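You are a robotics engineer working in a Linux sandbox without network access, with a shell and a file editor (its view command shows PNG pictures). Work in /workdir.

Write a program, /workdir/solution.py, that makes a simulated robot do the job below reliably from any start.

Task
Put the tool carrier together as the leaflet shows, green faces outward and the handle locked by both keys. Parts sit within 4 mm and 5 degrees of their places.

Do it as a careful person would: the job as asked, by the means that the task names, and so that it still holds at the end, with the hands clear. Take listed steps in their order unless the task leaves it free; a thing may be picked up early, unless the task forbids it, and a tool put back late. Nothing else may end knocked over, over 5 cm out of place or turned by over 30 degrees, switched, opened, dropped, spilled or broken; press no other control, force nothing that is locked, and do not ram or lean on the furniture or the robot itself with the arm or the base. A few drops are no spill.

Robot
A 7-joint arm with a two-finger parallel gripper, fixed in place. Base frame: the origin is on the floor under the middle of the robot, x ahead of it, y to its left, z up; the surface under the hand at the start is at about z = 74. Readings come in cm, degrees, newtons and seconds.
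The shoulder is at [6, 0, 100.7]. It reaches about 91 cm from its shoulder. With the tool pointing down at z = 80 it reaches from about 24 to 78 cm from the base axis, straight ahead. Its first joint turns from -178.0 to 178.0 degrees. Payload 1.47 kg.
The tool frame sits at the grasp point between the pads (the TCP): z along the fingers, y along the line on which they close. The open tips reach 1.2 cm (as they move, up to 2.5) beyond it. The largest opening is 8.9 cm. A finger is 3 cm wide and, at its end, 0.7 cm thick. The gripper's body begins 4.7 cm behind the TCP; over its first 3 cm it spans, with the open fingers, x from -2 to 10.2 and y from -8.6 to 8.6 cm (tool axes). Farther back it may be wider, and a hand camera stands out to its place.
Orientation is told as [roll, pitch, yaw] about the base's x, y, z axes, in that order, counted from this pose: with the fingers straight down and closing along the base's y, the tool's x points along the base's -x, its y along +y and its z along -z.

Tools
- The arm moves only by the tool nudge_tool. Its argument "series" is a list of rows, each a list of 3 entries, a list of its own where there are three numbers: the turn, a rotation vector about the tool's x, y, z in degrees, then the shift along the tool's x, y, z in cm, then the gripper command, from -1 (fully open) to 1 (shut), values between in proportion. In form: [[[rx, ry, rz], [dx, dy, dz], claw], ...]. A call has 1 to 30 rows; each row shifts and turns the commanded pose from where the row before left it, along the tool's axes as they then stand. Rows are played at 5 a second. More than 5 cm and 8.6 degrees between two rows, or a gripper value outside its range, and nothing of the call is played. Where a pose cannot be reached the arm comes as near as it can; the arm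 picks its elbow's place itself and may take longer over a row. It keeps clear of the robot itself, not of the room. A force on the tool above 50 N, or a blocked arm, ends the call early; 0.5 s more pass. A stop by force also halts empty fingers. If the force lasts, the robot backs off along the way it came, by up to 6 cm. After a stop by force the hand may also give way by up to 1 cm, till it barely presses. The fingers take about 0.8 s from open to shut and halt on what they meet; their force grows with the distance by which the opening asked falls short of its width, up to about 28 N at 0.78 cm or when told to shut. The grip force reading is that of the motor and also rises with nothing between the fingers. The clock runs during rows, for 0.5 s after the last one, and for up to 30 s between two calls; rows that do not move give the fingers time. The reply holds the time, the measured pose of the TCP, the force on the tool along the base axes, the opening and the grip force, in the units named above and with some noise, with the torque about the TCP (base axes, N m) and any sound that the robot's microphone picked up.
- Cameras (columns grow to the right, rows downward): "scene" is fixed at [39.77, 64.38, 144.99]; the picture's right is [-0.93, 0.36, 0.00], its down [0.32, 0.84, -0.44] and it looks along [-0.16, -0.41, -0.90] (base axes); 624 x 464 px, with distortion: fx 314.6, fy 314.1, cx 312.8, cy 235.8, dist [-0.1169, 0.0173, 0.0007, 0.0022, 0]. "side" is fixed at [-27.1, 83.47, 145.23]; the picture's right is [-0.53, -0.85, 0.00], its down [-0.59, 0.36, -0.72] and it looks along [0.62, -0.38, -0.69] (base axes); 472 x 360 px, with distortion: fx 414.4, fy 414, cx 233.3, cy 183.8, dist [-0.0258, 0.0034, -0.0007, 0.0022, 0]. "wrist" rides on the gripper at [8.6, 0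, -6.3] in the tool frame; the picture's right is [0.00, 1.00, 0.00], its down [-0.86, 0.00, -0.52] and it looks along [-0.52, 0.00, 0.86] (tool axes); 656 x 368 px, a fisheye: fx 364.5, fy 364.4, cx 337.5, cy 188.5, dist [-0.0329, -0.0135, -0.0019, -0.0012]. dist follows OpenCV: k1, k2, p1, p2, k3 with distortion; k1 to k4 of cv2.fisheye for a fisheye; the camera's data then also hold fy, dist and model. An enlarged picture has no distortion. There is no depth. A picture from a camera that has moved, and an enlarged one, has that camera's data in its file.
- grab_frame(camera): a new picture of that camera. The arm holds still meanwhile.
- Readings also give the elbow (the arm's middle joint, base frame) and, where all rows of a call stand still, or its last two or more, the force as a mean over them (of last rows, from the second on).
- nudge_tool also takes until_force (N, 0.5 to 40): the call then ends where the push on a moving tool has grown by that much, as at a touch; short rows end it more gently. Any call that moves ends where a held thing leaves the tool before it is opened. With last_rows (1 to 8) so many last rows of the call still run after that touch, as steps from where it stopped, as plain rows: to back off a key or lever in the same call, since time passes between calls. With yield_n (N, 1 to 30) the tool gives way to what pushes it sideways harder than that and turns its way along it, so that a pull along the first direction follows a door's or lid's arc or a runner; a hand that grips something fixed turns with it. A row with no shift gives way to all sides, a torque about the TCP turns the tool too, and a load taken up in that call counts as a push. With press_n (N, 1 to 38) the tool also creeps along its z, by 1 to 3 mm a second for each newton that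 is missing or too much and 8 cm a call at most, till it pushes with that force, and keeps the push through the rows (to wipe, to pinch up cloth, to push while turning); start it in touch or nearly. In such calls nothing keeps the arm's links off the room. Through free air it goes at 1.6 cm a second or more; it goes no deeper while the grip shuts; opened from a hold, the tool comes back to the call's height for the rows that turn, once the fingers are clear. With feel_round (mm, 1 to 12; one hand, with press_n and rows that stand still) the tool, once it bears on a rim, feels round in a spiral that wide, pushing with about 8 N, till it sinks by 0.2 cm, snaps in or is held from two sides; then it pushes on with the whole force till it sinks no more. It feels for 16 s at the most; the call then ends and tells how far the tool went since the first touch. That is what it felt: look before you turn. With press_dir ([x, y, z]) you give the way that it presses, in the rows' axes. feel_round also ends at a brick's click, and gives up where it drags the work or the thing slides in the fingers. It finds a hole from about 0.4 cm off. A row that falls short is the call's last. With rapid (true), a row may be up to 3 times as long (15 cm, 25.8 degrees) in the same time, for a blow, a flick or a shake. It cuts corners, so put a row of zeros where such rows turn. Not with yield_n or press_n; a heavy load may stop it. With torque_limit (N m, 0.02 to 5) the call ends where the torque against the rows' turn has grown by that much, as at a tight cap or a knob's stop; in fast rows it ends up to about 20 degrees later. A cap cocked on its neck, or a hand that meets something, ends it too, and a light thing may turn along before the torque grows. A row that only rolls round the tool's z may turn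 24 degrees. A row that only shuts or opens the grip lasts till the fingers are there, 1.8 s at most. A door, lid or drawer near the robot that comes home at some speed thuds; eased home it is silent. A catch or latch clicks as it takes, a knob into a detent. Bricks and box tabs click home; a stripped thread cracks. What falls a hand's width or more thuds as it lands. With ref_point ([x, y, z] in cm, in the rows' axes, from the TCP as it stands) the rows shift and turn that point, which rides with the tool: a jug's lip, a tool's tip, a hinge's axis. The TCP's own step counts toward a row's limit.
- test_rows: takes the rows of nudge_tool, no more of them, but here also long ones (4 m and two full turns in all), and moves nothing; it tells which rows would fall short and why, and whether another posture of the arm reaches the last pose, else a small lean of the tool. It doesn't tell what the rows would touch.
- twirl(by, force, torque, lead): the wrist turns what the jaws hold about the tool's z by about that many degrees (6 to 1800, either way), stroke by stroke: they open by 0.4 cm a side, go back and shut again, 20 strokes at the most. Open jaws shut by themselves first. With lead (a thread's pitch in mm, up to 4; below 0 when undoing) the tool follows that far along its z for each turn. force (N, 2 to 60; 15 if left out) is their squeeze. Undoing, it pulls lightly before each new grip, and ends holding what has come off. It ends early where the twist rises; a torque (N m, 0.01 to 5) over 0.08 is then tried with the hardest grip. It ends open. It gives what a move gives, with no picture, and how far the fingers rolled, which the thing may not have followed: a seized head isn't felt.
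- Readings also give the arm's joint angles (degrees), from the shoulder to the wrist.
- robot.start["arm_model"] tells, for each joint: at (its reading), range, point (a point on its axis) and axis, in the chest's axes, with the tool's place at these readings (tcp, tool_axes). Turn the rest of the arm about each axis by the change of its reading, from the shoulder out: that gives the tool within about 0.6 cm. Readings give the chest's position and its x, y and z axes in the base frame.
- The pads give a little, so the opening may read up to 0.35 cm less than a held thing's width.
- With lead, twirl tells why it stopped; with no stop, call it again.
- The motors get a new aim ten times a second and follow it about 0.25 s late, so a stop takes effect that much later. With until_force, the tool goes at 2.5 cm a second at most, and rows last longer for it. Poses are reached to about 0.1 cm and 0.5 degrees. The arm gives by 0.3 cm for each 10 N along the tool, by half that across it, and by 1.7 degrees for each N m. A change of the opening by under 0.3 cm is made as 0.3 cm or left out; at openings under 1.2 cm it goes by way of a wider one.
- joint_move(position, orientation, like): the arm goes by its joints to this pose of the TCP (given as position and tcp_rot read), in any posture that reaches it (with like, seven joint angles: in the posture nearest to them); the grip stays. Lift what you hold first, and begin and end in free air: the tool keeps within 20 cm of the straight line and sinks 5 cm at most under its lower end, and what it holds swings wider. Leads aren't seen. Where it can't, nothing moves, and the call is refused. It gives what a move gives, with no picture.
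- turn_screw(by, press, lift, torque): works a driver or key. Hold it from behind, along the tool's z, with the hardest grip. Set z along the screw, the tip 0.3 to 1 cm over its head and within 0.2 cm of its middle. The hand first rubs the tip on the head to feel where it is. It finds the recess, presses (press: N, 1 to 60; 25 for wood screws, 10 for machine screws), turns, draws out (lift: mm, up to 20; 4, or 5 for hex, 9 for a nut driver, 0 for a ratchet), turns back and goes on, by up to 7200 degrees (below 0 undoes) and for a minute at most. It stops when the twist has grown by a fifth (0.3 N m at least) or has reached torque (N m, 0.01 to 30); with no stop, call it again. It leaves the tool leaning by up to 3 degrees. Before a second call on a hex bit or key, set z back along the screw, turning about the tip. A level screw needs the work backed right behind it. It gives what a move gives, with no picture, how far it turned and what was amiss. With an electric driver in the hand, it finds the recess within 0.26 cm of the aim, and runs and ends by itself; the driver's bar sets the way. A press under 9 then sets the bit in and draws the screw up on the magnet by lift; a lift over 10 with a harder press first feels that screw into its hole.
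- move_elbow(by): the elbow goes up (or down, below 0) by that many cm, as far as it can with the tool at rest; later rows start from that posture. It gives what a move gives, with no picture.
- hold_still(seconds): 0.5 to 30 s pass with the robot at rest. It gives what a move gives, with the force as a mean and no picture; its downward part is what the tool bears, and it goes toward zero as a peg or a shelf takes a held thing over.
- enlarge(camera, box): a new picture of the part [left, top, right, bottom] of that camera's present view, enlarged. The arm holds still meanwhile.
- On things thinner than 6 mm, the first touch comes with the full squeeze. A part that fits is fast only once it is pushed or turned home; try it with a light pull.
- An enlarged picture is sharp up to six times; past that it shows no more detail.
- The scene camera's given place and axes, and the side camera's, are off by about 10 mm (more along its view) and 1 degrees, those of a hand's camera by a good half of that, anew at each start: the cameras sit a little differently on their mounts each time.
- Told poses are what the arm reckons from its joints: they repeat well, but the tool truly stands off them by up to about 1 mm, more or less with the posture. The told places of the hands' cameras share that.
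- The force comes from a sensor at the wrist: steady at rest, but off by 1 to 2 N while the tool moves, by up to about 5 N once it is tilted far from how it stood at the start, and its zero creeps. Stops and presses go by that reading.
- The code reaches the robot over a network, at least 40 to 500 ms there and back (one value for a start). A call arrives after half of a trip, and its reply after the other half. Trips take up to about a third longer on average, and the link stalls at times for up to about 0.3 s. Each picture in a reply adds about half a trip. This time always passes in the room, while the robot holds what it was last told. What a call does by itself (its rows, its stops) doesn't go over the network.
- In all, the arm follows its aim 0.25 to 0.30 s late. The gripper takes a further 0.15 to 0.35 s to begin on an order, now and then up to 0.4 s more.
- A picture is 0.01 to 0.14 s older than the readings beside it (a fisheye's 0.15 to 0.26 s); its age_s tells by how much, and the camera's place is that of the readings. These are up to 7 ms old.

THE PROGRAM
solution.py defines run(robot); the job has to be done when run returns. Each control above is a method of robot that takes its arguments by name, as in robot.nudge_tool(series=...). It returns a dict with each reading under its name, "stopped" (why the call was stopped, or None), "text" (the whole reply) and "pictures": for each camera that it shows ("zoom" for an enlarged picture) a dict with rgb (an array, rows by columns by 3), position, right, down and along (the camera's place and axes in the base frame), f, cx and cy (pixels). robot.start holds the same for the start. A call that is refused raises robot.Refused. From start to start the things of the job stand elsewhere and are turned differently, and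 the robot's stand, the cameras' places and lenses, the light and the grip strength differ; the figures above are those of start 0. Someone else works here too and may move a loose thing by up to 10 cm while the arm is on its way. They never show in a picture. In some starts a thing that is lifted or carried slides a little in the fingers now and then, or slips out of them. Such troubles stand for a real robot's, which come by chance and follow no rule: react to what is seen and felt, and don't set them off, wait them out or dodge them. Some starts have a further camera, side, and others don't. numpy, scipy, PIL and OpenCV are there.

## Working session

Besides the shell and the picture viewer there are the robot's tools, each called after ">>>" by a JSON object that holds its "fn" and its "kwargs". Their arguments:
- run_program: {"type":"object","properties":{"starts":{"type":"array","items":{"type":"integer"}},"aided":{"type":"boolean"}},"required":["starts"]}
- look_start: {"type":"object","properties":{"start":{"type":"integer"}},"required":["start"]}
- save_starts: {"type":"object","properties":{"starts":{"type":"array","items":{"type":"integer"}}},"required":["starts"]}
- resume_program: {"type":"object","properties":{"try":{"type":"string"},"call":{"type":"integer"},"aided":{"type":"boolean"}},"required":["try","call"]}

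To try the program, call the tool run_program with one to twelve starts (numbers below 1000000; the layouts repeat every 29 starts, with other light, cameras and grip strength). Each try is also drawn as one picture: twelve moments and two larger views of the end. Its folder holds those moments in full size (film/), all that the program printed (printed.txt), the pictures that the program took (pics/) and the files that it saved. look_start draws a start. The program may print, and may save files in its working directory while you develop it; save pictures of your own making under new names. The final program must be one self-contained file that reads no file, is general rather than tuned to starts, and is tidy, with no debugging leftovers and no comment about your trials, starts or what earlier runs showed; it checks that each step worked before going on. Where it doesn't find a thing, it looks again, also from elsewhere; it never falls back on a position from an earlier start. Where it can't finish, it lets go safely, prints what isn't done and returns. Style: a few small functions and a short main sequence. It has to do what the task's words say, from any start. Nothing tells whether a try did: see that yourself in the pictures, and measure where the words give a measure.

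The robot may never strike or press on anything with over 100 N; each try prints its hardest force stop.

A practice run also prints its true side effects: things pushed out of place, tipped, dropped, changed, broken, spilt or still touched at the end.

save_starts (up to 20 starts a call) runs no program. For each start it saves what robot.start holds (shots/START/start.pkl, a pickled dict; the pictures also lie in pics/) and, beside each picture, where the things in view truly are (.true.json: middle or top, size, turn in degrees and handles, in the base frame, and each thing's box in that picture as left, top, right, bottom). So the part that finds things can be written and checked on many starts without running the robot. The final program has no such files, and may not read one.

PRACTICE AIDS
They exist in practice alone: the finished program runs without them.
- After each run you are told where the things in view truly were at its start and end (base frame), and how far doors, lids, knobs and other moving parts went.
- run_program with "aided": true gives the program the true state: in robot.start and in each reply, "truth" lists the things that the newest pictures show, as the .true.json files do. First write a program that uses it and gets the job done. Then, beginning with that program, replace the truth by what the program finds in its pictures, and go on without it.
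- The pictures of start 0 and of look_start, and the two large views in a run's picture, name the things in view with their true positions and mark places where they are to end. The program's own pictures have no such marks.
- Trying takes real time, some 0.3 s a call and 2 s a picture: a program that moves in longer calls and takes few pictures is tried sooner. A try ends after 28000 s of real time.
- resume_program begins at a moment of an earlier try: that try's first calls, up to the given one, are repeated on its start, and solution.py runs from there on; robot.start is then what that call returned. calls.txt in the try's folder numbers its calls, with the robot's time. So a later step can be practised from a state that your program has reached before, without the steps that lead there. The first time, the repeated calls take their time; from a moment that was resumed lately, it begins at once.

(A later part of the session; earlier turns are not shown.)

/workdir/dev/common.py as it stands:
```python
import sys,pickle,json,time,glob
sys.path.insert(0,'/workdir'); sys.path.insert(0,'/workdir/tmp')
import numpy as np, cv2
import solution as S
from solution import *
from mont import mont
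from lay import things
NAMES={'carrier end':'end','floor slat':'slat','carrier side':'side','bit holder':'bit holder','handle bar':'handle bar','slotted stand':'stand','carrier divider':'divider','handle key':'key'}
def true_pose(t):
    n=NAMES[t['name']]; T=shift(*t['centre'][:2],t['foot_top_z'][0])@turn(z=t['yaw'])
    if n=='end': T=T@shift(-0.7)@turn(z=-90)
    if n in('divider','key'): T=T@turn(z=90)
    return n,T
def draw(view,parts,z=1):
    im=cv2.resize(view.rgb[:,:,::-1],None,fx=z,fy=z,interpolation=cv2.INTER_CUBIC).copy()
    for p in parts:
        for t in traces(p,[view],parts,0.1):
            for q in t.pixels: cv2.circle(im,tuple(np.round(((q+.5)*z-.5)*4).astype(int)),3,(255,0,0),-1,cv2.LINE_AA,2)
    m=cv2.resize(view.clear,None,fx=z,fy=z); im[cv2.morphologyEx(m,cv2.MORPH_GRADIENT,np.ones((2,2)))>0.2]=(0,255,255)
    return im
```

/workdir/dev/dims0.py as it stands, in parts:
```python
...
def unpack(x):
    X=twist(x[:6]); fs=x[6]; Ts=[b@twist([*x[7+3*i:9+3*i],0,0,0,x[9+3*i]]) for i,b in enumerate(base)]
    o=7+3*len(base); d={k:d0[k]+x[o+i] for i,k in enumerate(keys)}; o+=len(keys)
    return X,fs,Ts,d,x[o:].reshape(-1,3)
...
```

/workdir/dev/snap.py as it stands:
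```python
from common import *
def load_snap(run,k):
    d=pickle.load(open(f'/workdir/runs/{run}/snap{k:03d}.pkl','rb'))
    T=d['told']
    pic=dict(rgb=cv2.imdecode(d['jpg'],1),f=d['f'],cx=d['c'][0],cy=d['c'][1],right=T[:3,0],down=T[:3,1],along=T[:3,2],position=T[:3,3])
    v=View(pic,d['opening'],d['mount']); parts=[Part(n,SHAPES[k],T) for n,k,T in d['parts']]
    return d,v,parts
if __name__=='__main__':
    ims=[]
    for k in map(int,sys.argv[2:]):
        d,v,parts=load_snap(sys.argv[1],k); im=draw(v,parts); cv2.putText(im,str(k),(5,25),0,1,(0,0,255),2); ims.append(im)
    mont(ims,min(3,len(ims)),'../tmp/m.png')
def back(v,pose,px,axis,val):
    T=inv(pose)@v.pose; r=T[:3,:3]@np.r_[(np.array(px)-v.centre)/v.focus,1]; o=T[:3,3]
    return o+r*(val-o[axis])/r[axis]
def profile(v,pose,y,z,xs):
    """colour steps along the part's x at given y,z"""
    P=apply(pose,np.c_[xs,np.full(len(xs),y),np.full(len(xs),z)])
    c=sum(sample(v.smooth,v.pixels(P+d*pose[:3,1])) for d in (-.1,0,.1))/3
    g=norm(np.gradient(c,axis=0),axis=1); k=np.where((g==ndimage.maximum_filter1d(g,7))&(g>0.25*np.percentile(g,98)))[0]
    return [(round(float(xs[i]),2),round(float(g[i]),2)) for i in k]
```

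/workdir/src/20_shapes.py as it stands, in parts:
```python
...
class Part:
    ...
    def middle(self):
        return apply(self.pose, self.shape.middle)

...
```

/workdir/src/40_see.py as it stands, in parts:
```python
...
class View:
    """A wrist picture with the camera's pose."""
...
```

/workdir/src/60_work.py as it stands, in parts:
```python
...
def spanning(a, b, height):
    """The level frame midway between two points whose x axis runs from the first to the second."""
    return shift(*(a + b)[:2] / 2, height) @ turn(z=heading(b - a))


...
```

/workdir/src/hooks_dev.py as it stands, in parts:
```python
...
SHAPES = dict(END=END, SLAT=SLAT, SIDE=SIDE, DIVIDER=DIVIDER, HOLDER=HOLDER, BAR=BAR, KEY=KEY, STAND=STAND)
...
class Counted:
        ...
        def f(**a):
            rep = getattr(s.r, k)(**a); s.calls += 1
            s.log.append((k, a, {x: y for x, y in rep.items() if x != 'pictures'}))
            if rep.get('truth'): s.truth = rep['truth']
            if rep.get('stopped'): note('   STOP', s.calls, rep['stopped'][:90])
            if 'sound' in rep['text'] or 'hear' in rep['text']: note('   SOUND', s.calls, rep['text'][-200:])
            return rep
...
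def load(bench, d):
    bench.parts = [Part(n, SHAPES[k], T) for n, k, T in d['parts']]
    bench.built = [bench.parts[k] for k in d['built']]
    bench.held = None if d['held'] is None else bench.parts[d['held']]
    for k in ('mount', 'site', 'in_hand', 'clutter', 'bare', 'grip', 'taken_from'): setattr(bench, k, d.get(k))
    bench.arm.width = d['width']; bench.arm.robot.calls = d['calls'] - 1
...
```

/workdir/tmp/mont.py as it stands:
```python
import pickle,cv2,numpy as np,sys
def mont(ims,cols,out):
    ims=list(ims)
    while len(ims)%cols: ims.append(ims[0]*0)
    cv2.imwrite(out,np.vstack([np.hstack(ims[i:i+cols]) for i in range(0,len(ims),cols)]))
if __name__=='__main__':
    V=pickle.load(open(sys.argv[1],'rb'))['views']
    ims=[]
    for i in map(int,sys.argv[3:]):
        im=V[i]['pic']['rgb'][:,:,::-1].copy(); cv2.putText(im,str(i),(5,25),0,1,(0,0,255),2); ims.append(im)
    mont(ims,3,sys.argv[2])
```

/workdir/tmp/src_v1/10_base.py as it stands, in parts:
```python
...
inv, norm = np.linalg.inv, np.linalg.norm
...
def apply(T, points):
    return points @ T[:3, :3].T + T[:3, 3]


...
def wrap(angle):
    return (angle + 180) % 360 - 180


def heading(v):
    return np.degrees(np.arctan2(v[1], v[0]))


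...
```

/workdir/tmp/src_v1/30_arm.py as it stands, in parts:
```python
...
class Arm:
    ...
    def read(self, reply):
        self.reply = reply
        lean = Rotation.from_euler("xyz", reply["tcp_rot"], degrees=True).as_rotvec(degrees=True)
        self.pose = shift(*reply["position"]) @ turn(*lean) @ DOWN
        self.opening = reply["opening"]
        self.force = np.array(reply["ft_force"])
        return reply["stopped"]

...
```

>>> {"fn": "run_program", "kwargs": {"starts": [1,3,4,6,7,8], "aided": true}}

```text
start 1: the program ran to its end; ended at 1009 s after 434 calls; force stops 2, the hardest at 50 N; side effects: none; picture: runs/026_start1/film.png
truly, at the start (base frame, cm): carrier end middle [54.0, 8.3, 81.5], turned -97.0 degrees; carrier end middle [64.9, -11.1, 81.5], turned 151.0 degrees; floor slat middle [50.4, -26.5, 74.7], turned 1.0 degrees; floor slat middle [47.1, -37.1, 74.7], turned -167.0 degrees; floor slat middle [49.0, -12.3, 74.7], turned -12.0 degrees; carrier side middle [57.1, 24.3, 77.2], turned 3.0 degrees; carrier divider middle [38.7, 7.4, 76.4], turned 0.0 degrees; handle key middle [38.7, -1.4, 77.3], turned 0.0 degrees; carrier side middle [55.0, 30.0, 77.2], turned -177.0 degrees; carrier divider middle [43.5, 7.3, 76.4], turned 0.0 degrees; handle key middle [43.5, -1.5, 77.3], turned 0.0 degrees; bit holder middle [60.4, 2.3, 74.8], turned 171.0 degrees; handle bar middle [54.0, 18.4, 75.1], turned -6.0 degrees; slotted stand middle [41.1, 5.0, 74.9], turned -90.0 degrees
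truly, at the end (base frame, cm): carrier end middle [43.6, -25.1, 81.5], turned 43.0 degrees; carrier end middle [64.1, 25.4, 81.7], turned -177.0 degrees; floor slat middle [52.1, -20.9, 75.3], turned 45.0 degrees; floor slat middle [47.9, -16.5, 75.3], turned 45.0 degrees; floor slat middle [50.2, -18.5, 75.3], turned -135.0 degrees; carrier side middle [55.8, 19.9, 79.4], turned 1.0 degrees; carrier divider middle [38.7, 7.4, 76.4], turned 0.0 degrees; handle key middle [38.7, -1.4, 77.3], turned 0.0 degrees; carrier side middle [55.2, 30.1, 77.2], turned -177.0 degrees; carrier divider middle [43.5, 7.3, 76.4], turned 0.0 degrees; handle key middle [43.5, -1.5, 77.3], turned 0.0 degrees; bit holder middle [60.4, 2.3, 74.8], turned 171.0 degrees; handle bar middle [54.0, 18.4, 75.1], turned -6.0 degrees
Step 6: the slats do not lie close together.
Step 6: stopped in row 19: the force on the tool passed its limit at 50 N (the readings are from after the stop); the commanded pose is now the measured one.
Step 6: the slats do not lie close together.
Step 7: the side did not go in.
Step 7: stopped in row 23: the force on the tool passed its limit at 50 N (the readings are from after the stop); the commanded pose is now the measured one.

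start 3: the program ran to its end; ended at 1846 s after 769 calls; force stops 0; side effects: tt key1 is still touched; picture: runs/026_start3/film.png
truly, at the start (base frame, cm): carrier end middle [56.7, 12.1, 81.5], turned -83.0 degrees; carrier end middle [58.3, -25.5, 81.5], turned -164.0 degrees; floor slat middle [38.8, -10.8, 74.7], turned -26.0 degrees; floor slat middle [41.5, -21.7, 74.7], turned -12.0 degrees; floor slat middle [39.0, -34.6, 74.7], turned 26.0 degrees; carrier side middle [49.7, 22.6, 77.2], turned 9.0 degrees; carrier divider middle [37.4, 12.6, 76.4], turned -2.0 degrees; handle key middle [37.1, 3.8, 77.3], turned -2.0 degrees; carrier side middle [43.5, 28.1, 77.2], turned -178.0 degrees; carrier divider middle [42.2, 12.5, 76.4], turned -2.0 degrees; handle key middle [41.9, 3.7, 77.3], turned -2.0 degrees; bit holder middle [58.9, 0.1, 74.8], turned -143.0 degrees; handle bar middle [47.8, 35.5, 75.1], turned 4.0 degrees; slotted stand middle [39.7, 10.2, 74.9], turned -92.0 degrees
truly, at the end (base frame, cm): carrier end middle [66.3, -23.3, 81.5], turned -132.0 degrees; carrier end middle [54.9, -36.2, 81.5], turned 48.0 degrees; floor slat middle [60.6, -29.8, 75.9], turned 49.0 degrees; floor slat middle [62.9, -31.8, 75.9], turned -131.0 degrees; floor slat middle [58.4, -27.8, 75.9], turned 48.0 degrees; carrier side middle [56.7, -26.3, 77.2], turned -132.0 degrees; carrier divider middle [62.9, -27.3, 78.5], turned 48.0 degrees; handle key middle [37.2, 3.8, 77.3], turned -4.0 degrees; carrier side middle [64.5, -33.3, 77.2], turned 48.0 degrees; carrier divider middle [58.4, -32.3, 78.5], turned 48.0 degrees; handle key middle [53.5, -38.0, 95.1], turned -131.0 degrees; bit holder middle [60.6, -29.8, 80.0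], turned -132.0 degrees; handle bar middle [60.0, -30.5, 86.8], turned -131.0 degrees; walnut rail middle [41.7, -44.5, 74.9], turned -1.0 degrees; walnut rail middle [57.7, -52.5, 74.9], turned -89.0 degrees; soccer ball middle [77.4, -46.0, 84.2], turned -92.0 degrees
Step 12: the key did not go in.
Step 12: the key did not go in.
Step 12: the key did not go in.
Step 12: the key did not go in.
Step 12: the key did not go in.

start 4: the program ran to its end; ended at 1008 s after 401 calls; force stops 0; side effects: none; picture: runs/026_start4/film.png
truly, at the start (base frame, cm): carrier end middle [55.7, 26.3, 81.5], turned -74.0 degrees; carrier end middle [57.9, -8.9, 81.5], turned 159.0 degrees; floor slat middle [40.6, 3.3, 74.7], turned -17.0 degrees; floor slat middle [38.8, -6.5, 74.7], turned -7.0 degrees; floor slat middle [43.6, -17.0, 74.7], turned -22.0 degrees; carrier side middle [46.1, 36.9, 77.2], turned -2.0 degrees; carrier divider middle [35.2, 27.3, 76.4], turned 3.0 degrees; handle key middle [35.7, 18.5, 77.3], turned 3.0 degrees; carrier side middle [42.2, 42.2, 77.2], turned -178.0 degrees; carrier divider middle [40.0, 27.6, 76.4], turned 3.0 degrees; handle key middle [40.5, 18.8, 77.3], turned 3.0 degrees; bit holder middle [54.1, 14.9, 74.8], turned -69.0 degrees; handle bar middle [52.2, 51.0, 75.1], turned 0.0 degrees; slotted stand middle [37.7, 25.1, 74.9], turned -87.0 degrees; carrier leaflet middle [76.6, 15.9, 87.3], turned -84.0 degrees
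truly, at the end (base frame, cm): carrier end middle [52.5, 37.4, 81.6], turned -177.0 degrees; carrier end middle [49.3, -23.0, 81.5], turned 49.0 degrees; floor slat middle [55.1, -15.7, 75.3], turned 51.0 degrees; floor slat middle [52.7, -13.9, 75.3], turned 51.0 degrees; floor slat middle [57.4, -17.6, 75.3], turned -129.0 degrees; carrier side middle [43.5, 31.6, 80.6], turned 3.0 degrees; carrier divider middle [35.2, 27.3, 76.4], turned 3.0 degrees; handle key middle [35.7, 18.5, 77.3], turned 3.0 degrees; carrier side middle [42.8, 42.1, 80.4], turned -177.0 degrees; carrier divider middle [39.9, 27.5, 76.4], turned 4.0 degrees; handle key middle [40.5, 18.8, 77.3], turned 3.0 degrees; bit holder middle [54.1, 14.9, 74.8], turned -69.0 degrees; handle bar middle [52.2, 51.0, 75.1], turned 0.0 degrees; carrier leaflet middle [76.6, 15.9, 87.3], turned -84.0 degrees
truly, parts that move: third grey pliers jaw turns from 0 (shut) to 28 (open) degrees: 15 at the start, 15 to 15 on the way, 15 at the end
Step 7: the side did not go in.
Step 7: a side was not found.
Step 7: a side was not found.
Step 7: a side was not found.
Step 7: a side was not found.

start 6: the program ran to its end; ended at 841 s after 364 calls; force stops 0; side effects: none; picture: runs/026_start6/film.png
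truly, at the start (base frame, cm): carrier end middle [54.9, 24.6, 81.5], turned -120.0 degrees; carrier end middle [56.6, -11.9, 81.5], turned -178.0 degrees; floor slat middle [59.7, 10.0, 74.7], turned -34.0 degrees; floor slat middle [42.2, -16.1, 74.7], turned -178.0 degrees; floor slat middle [39.2, -28.6, 74.7], turned -3.0 degrees; carrier side middle [55.5, 32.5, 77.2], turned -6.0 degrees; carrier divider middle [37.3, 17.6, 76.4], turned -7.0 degrees; handle key middle [36.3, 8.9, 77.3], turned -7.0 degrees; carrier side middle [43.1, 39.8, 77.2], turned -171.0 degrees; carrier divider middle [42.1, 17.1, 76.4], turned -7.0 degrees; handle key middle [41.0, 8.3, 77.3], turned -7.0 degrees; bit holder middle [39.3, -6.3, 74.8], turned 174.0 degrees; handle bar middle [53.0, 47.1, 75.1], turned -6.0 degrees; walnut rail middle [41.7, -34.5, 74.9], turned -1.0 degrees; soccer ball middle [75.9, -28.1, 84.2], turned -65.0 degrees; walnut rail middle [41.7, -42.5, 74.9], turned 1.0 degrees
truly, at the end (base frame, cm): carrier end middle [58.9, 15.7, 81.5], turned -102.0 degrees; carrier end middle [55.2, -1.5, 81.5], turned 78.0 degrees; floor slat middle [57.3, 7.0, 75.9], turned 77.0 degrees; floor slat middle [60.2, 6.4, 75.9], turned -103.0 degrees; floor slat middle [53.1, 7.9, 75.9], turned -107.0 degrees; carrier side middle [55.5, 32.5, 77.2], turned -6.0 degrees; carrier divider middle [37.3, 17.6, 76.4], turned -7.0 degrees; handle key middle [36.3, 8.9, 77.3], turned -7.0 degrees; carrier side middle [43.1, 39.8, 77.2], turned -171.0 degrees; carrier divider middle [42.1, 17.1, 76.4], turned -7.0 degrees; handle key middle [41.0, 8.3, 77.3], turned -7.0 degrees; bit holder middle [39.3, -6.3, 74.8], turned 174.0 degrees; handle bar middle [53.0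, 47.1, 75.1], turned -6.0 degrees; walnut rail middle [57.7, -42.5, 74.9], turned -89.0 degrees; walnut rail middle [41.7, -50.5, 74.9], turned 0.0 degrees; walnut rail middle [41.7, -42.5, 74.9], turned 1.0 degrees
truly, parts that move: third grey pliers jaw turns from 0 (shut) to 28 (open) degrees: 13.1 at the start, 13.1 to 13.1 on the way, 13.1 at the end
Step 5: the slat does not sit in its place.
Step 5: the slat is not in the fingers.
Step 5: the slat is not where it was.
Step 5: the slat is not in the fingers.
Step 5: the slat is not in the fingers.

start 7: the program ran to its end; ended at 991 s after 421 calls; force stops 0; side effects: none; picture: runs/026_start7/film.png
truly, at the start (base frame, cm): carrier end middle [38.1, 54.9, 81.5], turned -28.0 degrees; carrier end middle [59.5, 35.2, 81.5], turned -142.0 degrees; floor slat middle [43.6, 27.1, 74.7], turned 40.0 degrees; floor slat middle [52.4, 24.6, 74.7], turned 40.0 degrees; floor slat middle [56.6, 13.5, 74.7], turned 36.0 degrees; carrier side middle [18.7, 59.4, 77.2], turned 49.0 degrees; carrier divider middle [19.6, 45.6, 76.4], turned 31.0 degrees; handle key middle [24.2, 38.1, 77.3], turned 31.0 degrees; carrier side middle [13.2, 62.6, 77.2], turned -130.0 degrees; carrier divider middle [23.7, 48.1, 76.4], turned 31.0 degrees; handle key middle [28.3, 40.5, 77.3], turned 31.0 degrees; bit holder middle [42.1, 43.8, 74.8], turned 133.0 degrees; handle bar middle [7.0, 66.3, 75.1], turned -137.0 degrees; walnut rail middle [64.5, 8.6, 74.9], turned 44.0 degrees
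truly, at the end (base frame, cm): carrier end middle [49.0, 20.6, 81.5], turned 136.0 degrees; carrier end middle [36.6, 32.5, 81.5], turned -44.0 degrees; floor slat middle [45.8, 29.6, 75.9], turned -44.0 degrees; floor slat middle [40.1, 23.6, 75.9], turned -44.0 degrees; floor slat middle [43.7, 27.4, 75.9], turned -44.0 degrees; carrier side middle [18.7, 59.4, 77.2], turned 49.0 degrees; carrier divider middle [19.6, 45.6, 76.4], turned 31.0 degrees; handle key middle [24.2, 38.1, 77.3], turned 31.0 degrees; carrier side middle [13.2, 62.6, 77.2], turned -130.0 degrees; carrier divider middle [23.7, 48.1, 76.4], turned 31.0 degrees; handle key middle [28.3, 40.5, 77.3], turned 31.0 degrees; bit holder middle [42.1, 43.8, 74.8], turned 133.0 degrees; handle bar middle [7.0, 66.3, 75.1], turned -137.0 degrees; walnut rail middle [64.5, 8.6, 74.9], turned 44.0 degrees; walnut rail middle [70.2, 3.0, 74.9], turned 46.0 degrees; walnut rail middle [75.8, -2.7, 74.9], turned 45.0 degrees
truly, parts that move: third grey pliers jaw turns from 0 (shut) to 28 (open) degrees: 13.1 at the start, 13.1 to 13.1 on the way, 13.1 at the end
Step 6: the slats do not lie close together.
Step 6: the slats do not lie close together.
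Step 5: the slat does not sit in its place.
Step 5: the slat is not in the fingers.
Step 5: a slat was not found.

start 8: the program ran to its end; ended at 1023 s after 460 calls; force stops 0; side effects: none; picture: runs/026_start8/film.png
truly, at the start (base frame, cm): carrier end middle [31.3, 64.5, 81.5], turned -76.0 degrees; carrier end middle [59.7, 35.5, 81.5], turned -102.0 degrees; floor slat middle [40.4, 44.9, 74.7], turned 114.0 degrees; floor slat middle [45.7, 28.3, 74.7], turned -114.0 degrees; floor slat middle [49.8, 17.0, 74.7], turned 42.0 degrees; carrier side middle [21.7, 67.5, 77.2], turned 44.0 degrees; carrier divider middle [21.6, 41.5, 76.4], turned 52.0 degrees; handle key middle [28.5, 36.0, 77.3], turned 52.0 degrees; carrier side middle [14.8, 70.4, 77.2], turned -123.0 degrees; carrier divider middle [24.5, 45.2, 76.4], turned 52.0 degrees; handle key middle [31.5, 39.8, 77.3], turned 52.0 degrees; bit holder middle [49.7, 49.8, 74.8], turned -37.0 degrees; handle bar middle [10.0, 76.6, 75.1], turned 41.0 degrees
truly, at the end (base frame, cm): carrier end middle [59.4, 23.1, 81.5], turned 100.0 degrees; carrier end middle [56.1, 40.0, 81.5], turned -80.0 degrees; floor slat middle [54.7, 31.0, 75.9], turned -79.0 degrees; floor slat middle [57.7, 31.5, 75.9], turned -79.0 degrees; floor slat middle [60.7, 32.1, 75.9], turned -79.0 degrees; carrier side middle [62.9, 32.5, 77.2], turned 101.0 degrees; carrier divider middle [58.4, 28.2, 78.5], turned 100.0 degrees; handle key middle [28.5, 36.0, 77.3], turned 52.0 degrees; carrier side middle [52.5, 30.6, 77.2], turned -79.0 degrees; carrier divider middle [57.1, 34.9, 78.5], turned 100.0 degrees; handle key middle [31.5, 39.8, 77.3], turned 52.0 degrees; bit holder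 middle [49.7, 49.8, 74.8], turned -37.0 degrees; handle bar middle [10.0, 76.6, 75.1], turned 41.0 degrees; walnut rail middle [66.6, 6.5, 74.9], turned 46.0 degrees; walnut rail middle [61.0, 12.1, 74.9], turned 44.0 degrees; walnut rail middle [72.3, 0.8, 74.9], turned 45.0 degrees
truly, parts that move: third grey pliers jaw turns from 0 (shut) to 28 (open) degrees: 13.1 at the start, 13.1 to 13.1 on the way, 13.1 at the end
Step 2: the end is not where it was.
Step 9: the divider does not sit in its place.
Step 9: the divider is not where it was.
Step 9: the divider is not where it was.
Step 9: a divider was not found.
```

```bash
cd /workdir/runs; cat > ../dev/lg.sh <<'E'
#!/bin/bash
# lg.sh run from to [extra exclude]
sed -n "/$2/,/$3/p" /workdir/runs/$1/log.txt | grep -v "   go\|STOP.*changed by\|   also\|refit end\|confirm\|detect\|elbow${4:+\\|$4}" | sed 's/  */ /g; s/\[ /[/g; s/-0\. /0 /g; s/ 0\. / 0 /g;s/\([^0-9]\)0\./\1./g' | cut -c1-150
E
chmod +x ../dev/lg.sh; ../dev/lg.sh 026_start7 "state 2 " "TROUBLE" | head -70
```

```text
== state 2 call 105 time 237.10 cpu 24
true_end [-.1 .04 -.03 .04 0 -.37]
pick slat .14 [4.18 0 3.04] -11.00 5.00 0 [16.53 56.37 77.04 -160.29 3.71 -10.36]
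 sight slat .85 [-.03 .05 0 0 0 -.03] #11
 grip 2.99 [.2 -.3 .1]
 refit slat 0 8 2.00 10.00 [-.04 0 . 0 -.13 0 ]
 measure .80 [-.01 .06 -.01 0 0 0 ] carrier [.03 .01 -.02 0 0 0 ] #12
 truth floor slat [-.07 -.12 .03] tilt 0 z [.07 0 ]
 lower [.02 -.02 .07 .2 0 .14] [.4 -.6 -.3]
 refit slat 0 8 4.00 12.00 [.13 0 -.04 0 .29 0 ]
 measure .66 [.1 .03 -.06 0 .31 -.02] carrier [. -.03 -.02 0 0 -.11] #13
 truth floor slat [-.2 -.13 .05] tilt 0 z [.12 -.01]
 lower [.01 .04 .04 .19 0 .25] [.4 -.4 -.6]
 refit slat 15.50 27.00 15.95 25.00 [-.06 .05 .4 .01 .88 -.05]
 inspect slat .77 moved [.07 .08 .04 .01 .01 -.27] off [-.05 -.1 0 -.01 -.01 -.36] #14
== state 3 call 128 time 295.80 cpu 25
pick slat .64 [4.18 0 3.49] -11.00 5.00 0 [39.19 58.52 77.49 63.54 -9.85 4.9 ]
 sight slat .85 [-.07 .13 0 . 0 .28] #15
 grip 2.99 [.1 -.5 .2]
 refit slat 37.00 48.00 48.00 56.00 [.56 0 -.04 0 .25 .01]
 measure .72 [. .05 0 0 -.04 .02] carrier [.01 0 .01 0 0 -.07] #16
 truth floor slat [-.05 -.1 -.01] tilt 0 z [0 -.03]
 lower [.01 .01 -.07 0 -.1 .28] [.5 -.7 -.4]
 refit slat 2.00 10.00 2.00 10.00 [.16 0 -.05 0 .3 -.01]
 measure .78 [-.03 .02 -.01 0 0 .03] carrier [.07 0 -.01 -.01 0 .05] #17
 truth floor slat [.04 -.05 .05] tilt 0 z [-.04 .04]
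 lower [.05 0 -.01 0 -.1 .23] [-.1 -.4 -.7]
 refit slat 12.00 20.00 35.00 43.00 [-.13 .13 -.22 0 -.72 .04]
 inspect slat .85 moved [.09 .07 -.21 0 -.71 .33] off [-.04 -.1 -.21 0 .71 .33] #18
== state 4 call 150 time 343.20 cpu 27
pick slat .72 [4.18 0 3.49] -11.00 5.00 0 [25.65 61.52 77.49 -63.37 9.83 4.93]
 sight slat .85 [-.05 .01 0 0 0 -.12] #19
 grip 2.99 [.1 -.4 -.2]
 refit slat 35.63 50.00 37.06 46.00 [-.19 0 .08 0 -1.1 .01]
 measure .75 [.07 .09 .02 .01 -.12 -.03] carrier [-.04 -.02 0 -.01 0 .06] #20
 truth floor slat [-.04 -.12 .06] tilt 1 z [.04 -.02]
 lower [-.08 -.02 .03 0 .1 .17] [.4 -.6 -.4]
 refit slat 0 8 0 8 [-.03 0 0 0 -.08 0 ]
 measure .74 [-.04 .03 -.02 0 .05 -.01] carrier [-.03 .02 .06 0 .01 .33] #21
 truth floor slat [.01 -.11 -.02] tilt 0 z [-.01 -.03]
 lower [.04 0 -.04 -.1 .1 -.18] [.3 -1.2 -.5]
 refit slat 12.00 30.00 8.23 16.40 [-.01 .06 .27 0 1.42 -.19]
 inspect slat .80 moved [.15 -.01 -.02 -.01 -.01 -.3 ] off [-.23 .04 0 .01 .01 .06] #22
== state 5 call 173 time 396.60 cpu 28
push_slats -4.70 4.60
 refit slat .00 9.00 14.00 26.00 [-.01 -.03 -.05 0 -.13 -.09]
 inspect slat .75 moved [.02 -.03 -.08 -.01 -.13 -.08] off [-.24 .07 -.05 .01 .14 -.02] #23
push_slats -4.69 4.62
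 refit slat 49.00 57.00 58.97 72.00 [.06 .3 1.01 -.01 2.59 .15]
 inspect slat .73 moved [.01 -.01 .03 0 .01 .01] off [-.25 .07 -.05 .01 .14 0 ] #24
push_slats -4.70 4.62
 refit slat 27.40 35.40 30.15 41.40 [. .27 .89 0 1.83 .29]
 inspect slat .76 moved [-.02 .04 .01 0 .01 -.05] off [-.24 .06 -.05 .01 .13 -.09] #25
push_slats -4.68 4.63
 refit slat 24.20 32.20 36.53 56.20 [-.04 .25 .82 -.01 2.08 .16]
 inspect slat .76 moved [.01 -.03 -.02 0 .01 .08] off [-.25 .07 -.04 .01 .12 .04] #26
TROUBLE 5 the slats do not lie close together
```

```bash
cd /workdir/dev; python3 - <<'E'
s=open('snap.py').read()
s=s.replace('''def load_snap(run,k):
    d=pickle.load(open(f'/workdir/runs/{run}/snap{k:03d}.pkl','rb'))
    T=d['told']
    pic=dict(rgb=cv2.imdecode(d['jpg'],1),f=d['f'],cx=d['c'][0],cy=d['c'][1],right=T[:3,0],down=T[:3,1],along=T[:3,2],position=T[:3,3])
    v=View(pic,d['opening'],d['mount']); parts=[Part(n,SHAPES[k],T) for n,k,T in d['parts']]
    return d,v,parts
''','''def unpack(d,mount):
    T=d['told']
    return View(dict(rgb=cv2.imdecode(d['jpg'],1),f=d['f'],cx=d['c'][0],cy=d['c'][1],right=T[:3,0],down=T[:3,1],along=T[:3,2],position=T[:3,3]),d['opening'],mount)
def mkparts(d): return [Part(n,SHAPES[k],T) for n,k,T in d['parts']]
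def load_snap(run,k):
    d=pickle.load(open(f'/workdir/runs/{run}/snap{k:03d}.pkl','rb'))
    return d,unpack(d,d['mount']),mkparts(d)
''').replace("d,v,parts=load_snap(sys.argv[1],k); im=draw(v,parts)","d,v,parts=load_snap(sys.argv[1],abs(k)); v=v if k>0 else unpack(d['other'],d['mount']); im=draw(v,parts)")
open('snap.py','w').write(s)
E
cat > tr.py <<'E'
from snap import *
# tr.py run snaps: estimated and true middles of the built/held parts in the true carrier frame
for k in map(int,sys.argv[2:]):
    d=pickle.load(open(f'/workdir/runs/{sys.argv[1]}/snap{k:03d}.pkl','rb')); parts=mkparts(d); B=[parts[i] for i in d['built']]
    near=lambda p:min((t for t in d['truth'] if NAMES_T.get(t['name'])==p.name),key=lambda t:norm(p.middle()-t['centre']),default=None)
    F=spanning(B[0].middle(),B[1].middle(),74); e=[near(p) for p in B[:2]]; G=spanning(*[np.array(t['centre']) for t in e],74)
    o=[]
    for p in B+([parts[d['held']]] if d['held'] is not None else []):
        t=near(p); f=lambda v:' '.join('%.2f'%x for x in v)
        o.append('%s est %s true %s'%(p.name[:4],f(apply(inv(F),p.middle())),f(apply(inv(G),np.array(t['centre'])))+' yaw %.0f tilt %d'%(wrap(2*(t['yaw']-heading(G[:,0])))/2,t['tilt']) if t else '-'))
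    print(k,'\n   '.join(o[int(os.environ.get('FROM',1)):]))
E
sed -i "s/^NAMES={/NAMES_T={/; s/n=NAMES\[/n=NAMES_T[/; s/^import sys,/import os,sys,/" common.py; FROM=2 python3 tr.py 026_start7 22 23 26; grep -n "go\|STOP" ../runs/026_start7/log.txt | sed -n '1,0p'; sed -n '/state 5 /,/#23/p' ../runs/026_start7/log.txt | grep "go\|STOP" | cut -c1-120
```

```text
22 slat est -0.03 0.01 1.96 true 0.11 -0.04 1.90 yaw 0 tilt 0
   slat est -0.03 -3.12 1.74 true -0.14 -3.07 1.90 yaw 0 tilt 0
   slat est -0.21 3.09 1.96 true -0.21 3.15 1.90 yaw 0 tilt 0
23 slat est -0.03 0.07 1.94 true 0.11 -0.04 1.90 yaw 0 tilt 0
   slat est -0.03 -3.12 1.72 true -0.14 -3.07 1.90 yaw 0 tilt 0
   slat est -0.23 3.12 1.88 true -0.21 3.15 1.90 yaw 0 tilt 0
26 slat est -0.04 0.08 1.96 true 0.11 -0.04 1.90 yaw 0 tilt 0
   slat est -0.02 -3.11 1.73 true -0.14 -3.07 1.90 yaw 0 tilt 0
   slat est -0.23 3.11 1.90 true -0.21 3.15 1.90 yaw 0 tilt 0
1:   go [ 0.02 -0.01 -0.04 -0.1   0.   -0.1 ] [ 0.1 -0.2 -0.2] 
   go [-0.09 -0.1  -0.03  0.1   0.1  -0.1 ] [ 0.1 -0.6 -0.1] 
   go [-0.04 -0.06 -0.06  0.1   0.1  -0.1 ] [ 0.2 -0.4 -0.3] 
   go [ 0.01  0.02 -0.04 -0.1   0.2  -0.18] [ 0.6 -0.6  0. ] 
   go [ 0.07  0.05 -0.05 -0.1   0.2  -0.18] [ 0.5 -0.6  0. ] 
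   go [ 0.02 -0.03  0.05 -0.1  -0.    0.  ] [ 0.7 -0.6  0. ] 
   go [ 0.    0.06  0.07 -0.1  -0.    0.  ] [ 0.7 -0.2 -0.2] 
   go [-0.04  0.07  0.02  0.    0.1  -0.09] [ 0.6 -0.8 -0.1] 
   go [-0.06  0.03  0.04  0.    0.1  -0.09] [ 0.8 -0.4 -0.3] 
   go [-0.   -0.11 -0.05  0.1  -0.1  -0.09] [ 0.5 -0.6  0. ] 
   go [ 0.03 -0.01 -0.03  0.1  -0.1  -0.09] [ 0.9 -0.3 -0.1] 
   go [-0.01  0.05 -0.03  0.   -0.   -0.  ] [ 0.7 -0.7 -0.4] 
   go [ 0.03  0.03  0.06  0.   -0.   -0.  ] [ 0.6 -0.6 -0.6] 
   go [-0.06  0.01  0.07 -0.19  0.06  0.09] [ 0.3 -0.5 -0.5] 
   go [-0.03  0.   -0.04 -0.19  0.06  0.09] [ 0.7 -0.4 -0.1] 
   go [ 0.05  0.    0.09 -0.14 -0.01  0.28] [ 0.6 -0.8 -1.6] 
   go [ 0.1   0.01 -0.06 -0.14  0.09  0.28] [ 1.  -0.3  0.4] 
   go [-0.02  0.02 -0.02 -0.1   0.   -0.1 ] [ 0.6 -0.5 -0.2] 
   go [ 0.04 -0.01 -0.02  0.1  -0.    0.1 ] [ 0.9 -0.6 -0.3] 
   go [-0.02  0.02 -0.01 -0.1  -0.    0.  ] [ 0.7 -0.5 -0.2] 
   go [-0.02  0.05 -0.02 -0.   -0.   -0.  ] [ 0.6 -0.5 -0.6] 
   go [ 0.05  0.03  0.02  0.01 -0.09  0.15] [ 0.3 -0.2 -0.1] 
   go [-0.05 -0.03 -0.03  0.01 -0.09  0.15] [ 0.7 -0.5 -0.4] 
   go [ 0.05  0.02  0.01 -0.    0.   -0.  ] [ 0.7 -0.7 -0.2] 
   go [-0.04  0.1   0.04 -0.    0.   -0.  ] [ 0.8 -0.5 -0.2] 
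```

```bash
cd /workdir/runs; ../dev/lg.sh 026_start1 "state 5 " "xxxx" "refit\|truth\|lower\|wriggle" | head -80
```

```text
== state 5 call 180 time 396.00 cpu 29
push_slats -4.50 4.69
 inspect slat .81 moved [-.02 .02 0 0 0 -.06] off [-.03 .12 -.18 0 -.65 -.26] #23
push_slats -4.53 4.71
 inspect slat .81 moved [.01 0 0 0 0 .07] off [-.03 .11 -.18 -.01 -.65 -.21] #24
push_slats -4.53 4.69
 inspect slat .81 moved [.01 0 .01 -.01 0 -.06] off [-.03 .12 -.19 0 -.65 -.23] #25
push_slats -4.53 4.70
 inspect slat .82 moved [-.01 -.01 -.01 0 0 .07] off [-.04 .11 -.19 .01 -.65 -.17] #26
TROUBLE 5 the slats do not lie close together
== state T1 call 212 time 491.60 cpu 32
 STOP 216 stopped in row 19: the force on the tool passed its limit at 50 N (the readings are from a
TROUBLE 5 stopped in row 19: the force on the tool passed its limit at 50 N (the readings 
== state T2 call 216 time 508.40 cpu 32
tour 2 call 256
mount [-.41 -.49 .37 .26 -.16 -.3 ] 14
 inspect slat .81 moved [-.01 -.07 .04 -.01 0 -.4 ] off [-.04 .11 -.19 .02 -.65 -.22] #27
== state 5 call 261 time 601.70 cpu 37
push_slats -4.52 4.69
 inspect slat .81 moved [0 -.03 -.01 0 0 -.04] off [-.03 .12 -.19 .02 -.64 -.29] #28
push_slats -4.52 4.71
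 inspect slat .81 moved [. .01 0 . 0 .04] off [-.03 .11 -.19 .02 -.64 -.24] #29
push_slats -4.53 4.70
 inspect slat .81 moved [.01 0 -.02 0 0 .12] off [-.03 .11 -.19 .02 -.64 -.15] #30
push_slats -4.53 4.68
 inspect slat .80 moved [-.02 .04 0 0 . -.11] off [-.03 .09 -.2 .02 -.64 -.25] #31
TROUBLE 5 the slats do not lie close together
== state T3 call 296 time 702.90 cpu 40
tour 3 call 337
mount [-.4 -.48 .36 .27 -.17 -.28] 14
 inspect slat .81 moved [-.02 -.06 .03 0 .01 -.66] off [-.03 .06 -.2 .02 -.66 -.35] #32
== state 5 call 342 time 805.00 cpu 45
push_slats -4.53 4.66
true_end [.15 -.5 .02 -.24 .02 .58]
 grip 1.40 [.1 0 . ]
 inspect slat .82 moved [.03 .17 .04 .02 -1.93 .27] off [.12 .04 -.16 -.01 1.27 .59] #33
true_end [-.08 -.08 .01 -.17 0 -.02]
pick side .15 [5.06 0 6.36] 10.00 3.20 0 [23.68 61.28 80.41 -20.61 -3.51 -9.39]
 sight side .89 [-.05 -.01 0 0 0 -.03] #34
 grip 1.20 [-.3 -.4 .1]
 measure .90 [-.01 .05 -.01 -.01 -.01 .04] carrier [-.03 .03 -.01 0 .02 .09] #35
 measure .89 [.01 .03 0 0 -.02 .03] carrier [.02 .02 .02 0 0 -.18] #36
 inspect side .91 moved [.11 .03 0 .12 -.1 .1 ] off [.08 .05 .01 .12 -.1 .04] #37
== state 6 call 378 time 880.00 cpu 49
pick side .18 [. 0 6.13] .00 3.20 0 [31.52 57.51 80.19 -28.7 -.01 -.02]
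 sight side .90 [-.01 .02 0 0 0 .01] #38
 grip 1.20 [-.1 .6 .2]
 measure .84 [.08 -.05 -.29 .01 1.67 -.01] carrier [0 -.01 .04 0 .02 -.17] #39
 measure .85 [.28 -.01 -.18 0 .9 .01] carrier [-.05 .03 -.02 0 0 .08] #40
 measure .85 [0 .03 0 0 -.04 .03] carrier [.13 .02 -.01 0 0 .04] #41
 measure .85 [. -.02 0 0 -.08 .06] carrier [-.52 -.59 .01 0 0 -1.45] #42
 measure .84 [0 0 0 0 -.01 0 ] carrier [-.24 .06 .02 0 -.01 .12] #43
 measure .85 [. .03 0 0 -.01 -.02] carrier [-.03 -.01 -.02 0 0 .16] #44
TROUBLE 6 the side did not go in
== state T4 call 423 time 984.20 cpu 52
 measure .84 [0 -.01 0 0 -.09 .07] carrier [. 0 . 0 . .] #45
 STOP 434 stopped in row 23: the force on the tool passed its limit at 50 N (the readings are from a
TROUBLE 6 stopped in row 23: the force on the tool passed its limit at 50 N (the readings 
== state T5 call 434 time 1008.70 cpu 52
```

```bash
cd /workdir/dev; cat > calls.py <<'E'
from common import *
log=pickle.load(open('../runs/%s/calls.pkl'%sys.argv[1],'rb')); a0,a1=map(int,sys.argv[2:4])
for i,(k,a,r) in enumerate(log):
    if a0<=i+1<=a1 and k!='enlarge': print(i+1,k[:5],len(a.get('series',[])),r['position'],np.round(r['tcp_rot']).astype(int),r['opening'],r['ft_force'],np.round(r['joint angles']).astype(int),(r['stopped'] or '')[:40])
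E
python3 calls.py 026_start1 210 218; python3 calls.py 026_start1 420 434; ../dev/lg.sh 026_start1 "state 6 " "xxxx" | head -50
```

```text
211 nudge 18 [46.66, -18.79, 100.34] [   0   28 -167] 0.0 [-0.1, -0.2, -0.1] [-39 -19   7 138  31  45 -64] 
213 nudge 11 [46.6, -18.84, 104.82] [   0   28 -167] 0.0 [-0.5, 0.2, 0.0] [-42 -21   8 132  29  52 -61] 
214 nudge 4 [46.5, -18.85, 113.0] [   0   28 -167] 0.0 [-0.4, 0.1, -0.1] [-42 -22   6 120  26  64 -56] 
215 nudge 30 [13.94, 41.17, 112.96] [  1  28 -86] 0.0 [-0.5, 0.1, 0.0] [ 15 -46  39 126  48  74 -52] 
216 nudge 24 [-10.55, 59.58, 112.99] [  0  31 -72] 0.0 [3.2, -0.9, -0.5] [62  6 46 97 -6 48  2] stopped in row 19: the force on the tool
217 nudge 11 [-10.51, 59.46, 117.56] [  0  31 -72] 0.0 [2.9, -0.2, -1.5] [62  7 47 88 -7 56  2] 
218 nudge 3 [-10.49, 59.42, 113.03] [  0  30 -73] 0.0 [1.3, 0.7, -0.1] [61  6 46 97 -6 48  2] 
420 nudge 16 [46.22, -15.07, 82.5] [   0   -3 -136] 1.2 [-0.3, 0.2, -0.7] [-97  33  80 132 -46  53 -31] stopped in row 5: the force on the tool 
421 nudge 25 [46.31, -15.02, 82.44] [   1   -3 -136] 1.2 [-0.1, 0.9, 5.1] [-97  33  80 132 -46  52 -30] 
422 nudge 14 [46.28, -15.04, 82.47] [   1   -3 -136] 1.2 [-0.2, -0.4, -0.7] [-97  33  80 132 -46  52 -30] stopped in row 3: the force on the tool 
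423 nudge 10 [46.33, -15.0, 86.97] [   1   -3 -136] 1.2 [-0.1, 0.3, -2.2] [-105   31   90  131  -41   58  -34] 
424 nudge 10 [46.36, -14.97, 91.46] [   1   -3 -136] 1.2 [0.1, 0.5, -2.7] [-110   31  100  128  -38   65  -35] 
425 nudge 22 [55.69, 30.1, 83.11] [   0   -2 -177] 1.2 [-0.2, 0.8, -0.9] [ -9  43  50  95 -36  61  50] 
427 nudge 3 [55.49, 29.99, 81.62] [   0   -2 -178] 1.2 [0.0, 1.2, -0.8] [ -8  44  49  96 -36  60  51] 
428 nudge 2 [55.57, 30.06, 81.11] [   0   -2 -178] 1.2 [-1.3, -0.6, 1.5] [ -8  44  49  96 -37  59  51] 
429 nudge 5 [55.49, 30.07, 80.7] [   0   -2 -178] 1.2 [-1.4, 0.1, 1.9] [ -8  45  48  97 -37  58  51] 
430 nudge 1 [55.47, 30.04, 80.54] [   0   -2 -177] 1.84 [0.0, 0.5, 0.2] [ -8  45  48  96 -37  59  51] 
431 nudge 3 [55.52, 30.09, 82.53] [   0   -2 -177] 1.84 [0.0, 0.5, 0.1] [ -8  43  50  96 -35  61  50] 
432 nudge 4 [55.5, 30.09, 85.51] [   0   -2 -177] 1.84 [-0.1, -0.1, -0.3] [-10  41  52  94 -34  64  49] 
433 nudge 9 [55.68, 30.06, 113.01] [   0   -2 -177] 1.84 [-0.3, 0.2, -0.4] [  7  38  52  45 -29 108  41] 
434 nudge 27 [-9.6, 61.31, 113.25] [ -1  30 -77] 1.79 [2.3, -0.4, 0.4] [70 10 38 91 -8 51  6] stopped in row 23: the force on the tool
== state 6 call 378 time 880.00 cpu 49
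pick side .18 [. 0 6.13] .00 3.20 0 [31.52 57.51 80.19 -28.7 -.01 -.02]
 sight side .90 [-.01 .02 0 0 0 .01] #38
 grip 1.20 [-.1 .6 .2]
 refit side 0 8 12.80 20.80 [.08 .01 -.28 0 1.72 -.01]
 measure .84 [.08 -.05 -.29 .01 1.67 -.01] carrier [0 -.01 .04 0 .02 -.17] #39
 truth carrier side [-.05 .1 .22] tilt 0 z [.54 -.09]
 lower [-.06 -.02 -.04 -.19 -.1 .06] [.1 .4 -.5]
 refit side 5.80 13.80 20.80 28.80 [.28 .01 -.18 0 .9 .03]
 measure .85 [.28 -.01 -.18 0 .9 .01] carrier [-.05 .03 -.02 0 0 .08] #40
 truth carrier side [-.33 .02 .44] tilt 2 z [.2 .58]
 lower [.04 -.05 2.8 -.09 .2 -.01] [-.2 .4 -.8]
 wriggle [-.14 -.1 2.51 -.19 .2 -.01] [-.8 1.7 -.9]
 lower [-.12 -.1 2.24 -.09 .1 -.11] [-.6 -.1 -.6]
 wriggle [-.29 -.1 1.96 -.19 .6 -.11] [-.8 .8 -.3]
 lower [-.26 -.09 1.92 -.09 .6 -.11] [-.8 -.1 -.4]
 refit side 10.80 18.80 18.80 26.80 [.34 0 .06 0 -1.35 -.03]
 measure .85 [0 .03 0 0 -.04 .03] carrier [.13 .02 -.01 0 0 .04] #41
 truth carrier side [-.27 -.04 .41] tilt 4 z [-.26 1.08]
 lower [-.01 .06 .01 .3 -.03 -.1 ] [.2 0 -2.9]
 refit side 44.00 52.00 70.80 78.80 [.63 .02 -.27 0 .24 .01]
 measure .85 [. -.02 0 0 -.08 .06] carrier [-.52 -.59 .01 0 0 -1.45] #42
 truth carrier side [-.36 .03 .44] tilt 4 z [-.33 1.12]
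 lower [-.09 .09 1.98 .21 .29 -.2 ] [-.3 .5 -1.7]
 wriggle [-.25 .07 1.75 .11 .59 -.2 ] [-1.4 .4 .9]
 lower [-.2 0 .79 .31 .79 -.39] [-.8 .3 -1.9]
 wriggle [-.22 -.09 .65 .11 .29 -.3 ] [-.7 1.8 -.1]
 lower [-.16 -.04 .7 .11 .29 -.4 ] [-.1 .1 -2.4]
 refit side 1.00 9.00 1.40 9.40 [0 0 .01 0 -.25 -.01]
 measure .84 [0 0 0 0 -.01 0 ] carrier [-.24 .06 .02 0 -.01 .12] #43
 truth carrier side [-.3 .08 .44] tilt 3 z [-.13 1. ]
 lower [.05 0 .02 .21 .08 .08] [-.7 .4 -2.4]
 refit side 3.80 11.80 6.60 14.60 [-.06 .01 -.16 0 1.04 .02]
 measure .85 [. .03 0 0 -.01 -.02] carrier [-.03 -.01 -.02 0 0 .16] #44
 truth carrier side [-.33 .02 .41] tilt 3 z [-.18 .99]
 lower [. -.02 2.36 .2 -.13 -.1 ] [-.3 .1 -1.2]
 wriggle [-.09 .06 2.13 .3 -.43 -.19] [-1.3 .7 1.8]
 lower [-.15 .05 1.9 .4 -.13 -.19] [-.3 .2 -.7]
 wriggle [-.22 .11 1.85 .7 -.33 -.18] [-.1 .9 5.1]
 lower [-.2 .11 1.88 .7 -.23 -.28] [-.2 -.4 -.7]
TROUBLE 6 the side did not go in
== state T4 call 423 time 984.20 cpu 52
 refit side 54.20 62.20 69.00 77.00 [-.19 .02 -.17 0 -.61 -.01]
 measure .84 [0 -.01 0 0 -.09 .07] carrier [. 0 . 0 . .] #45
 truth carrier side [-.27 0 .5 ] tilt 5 z [-.54 1.45]
 lower [-.03 -.02 .12 .1 .35 -.28] [-1.4 .1 1.9]
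 STOP 434 stopped in row 23: the force on the tool passed its limit at 50 N (the readings are from a
TROUBLE 6 stopped in row 23: the force on the tool passed its limit at 50 N (the readings 
== state T5 call 434 time 1008.70 cpu 52
```

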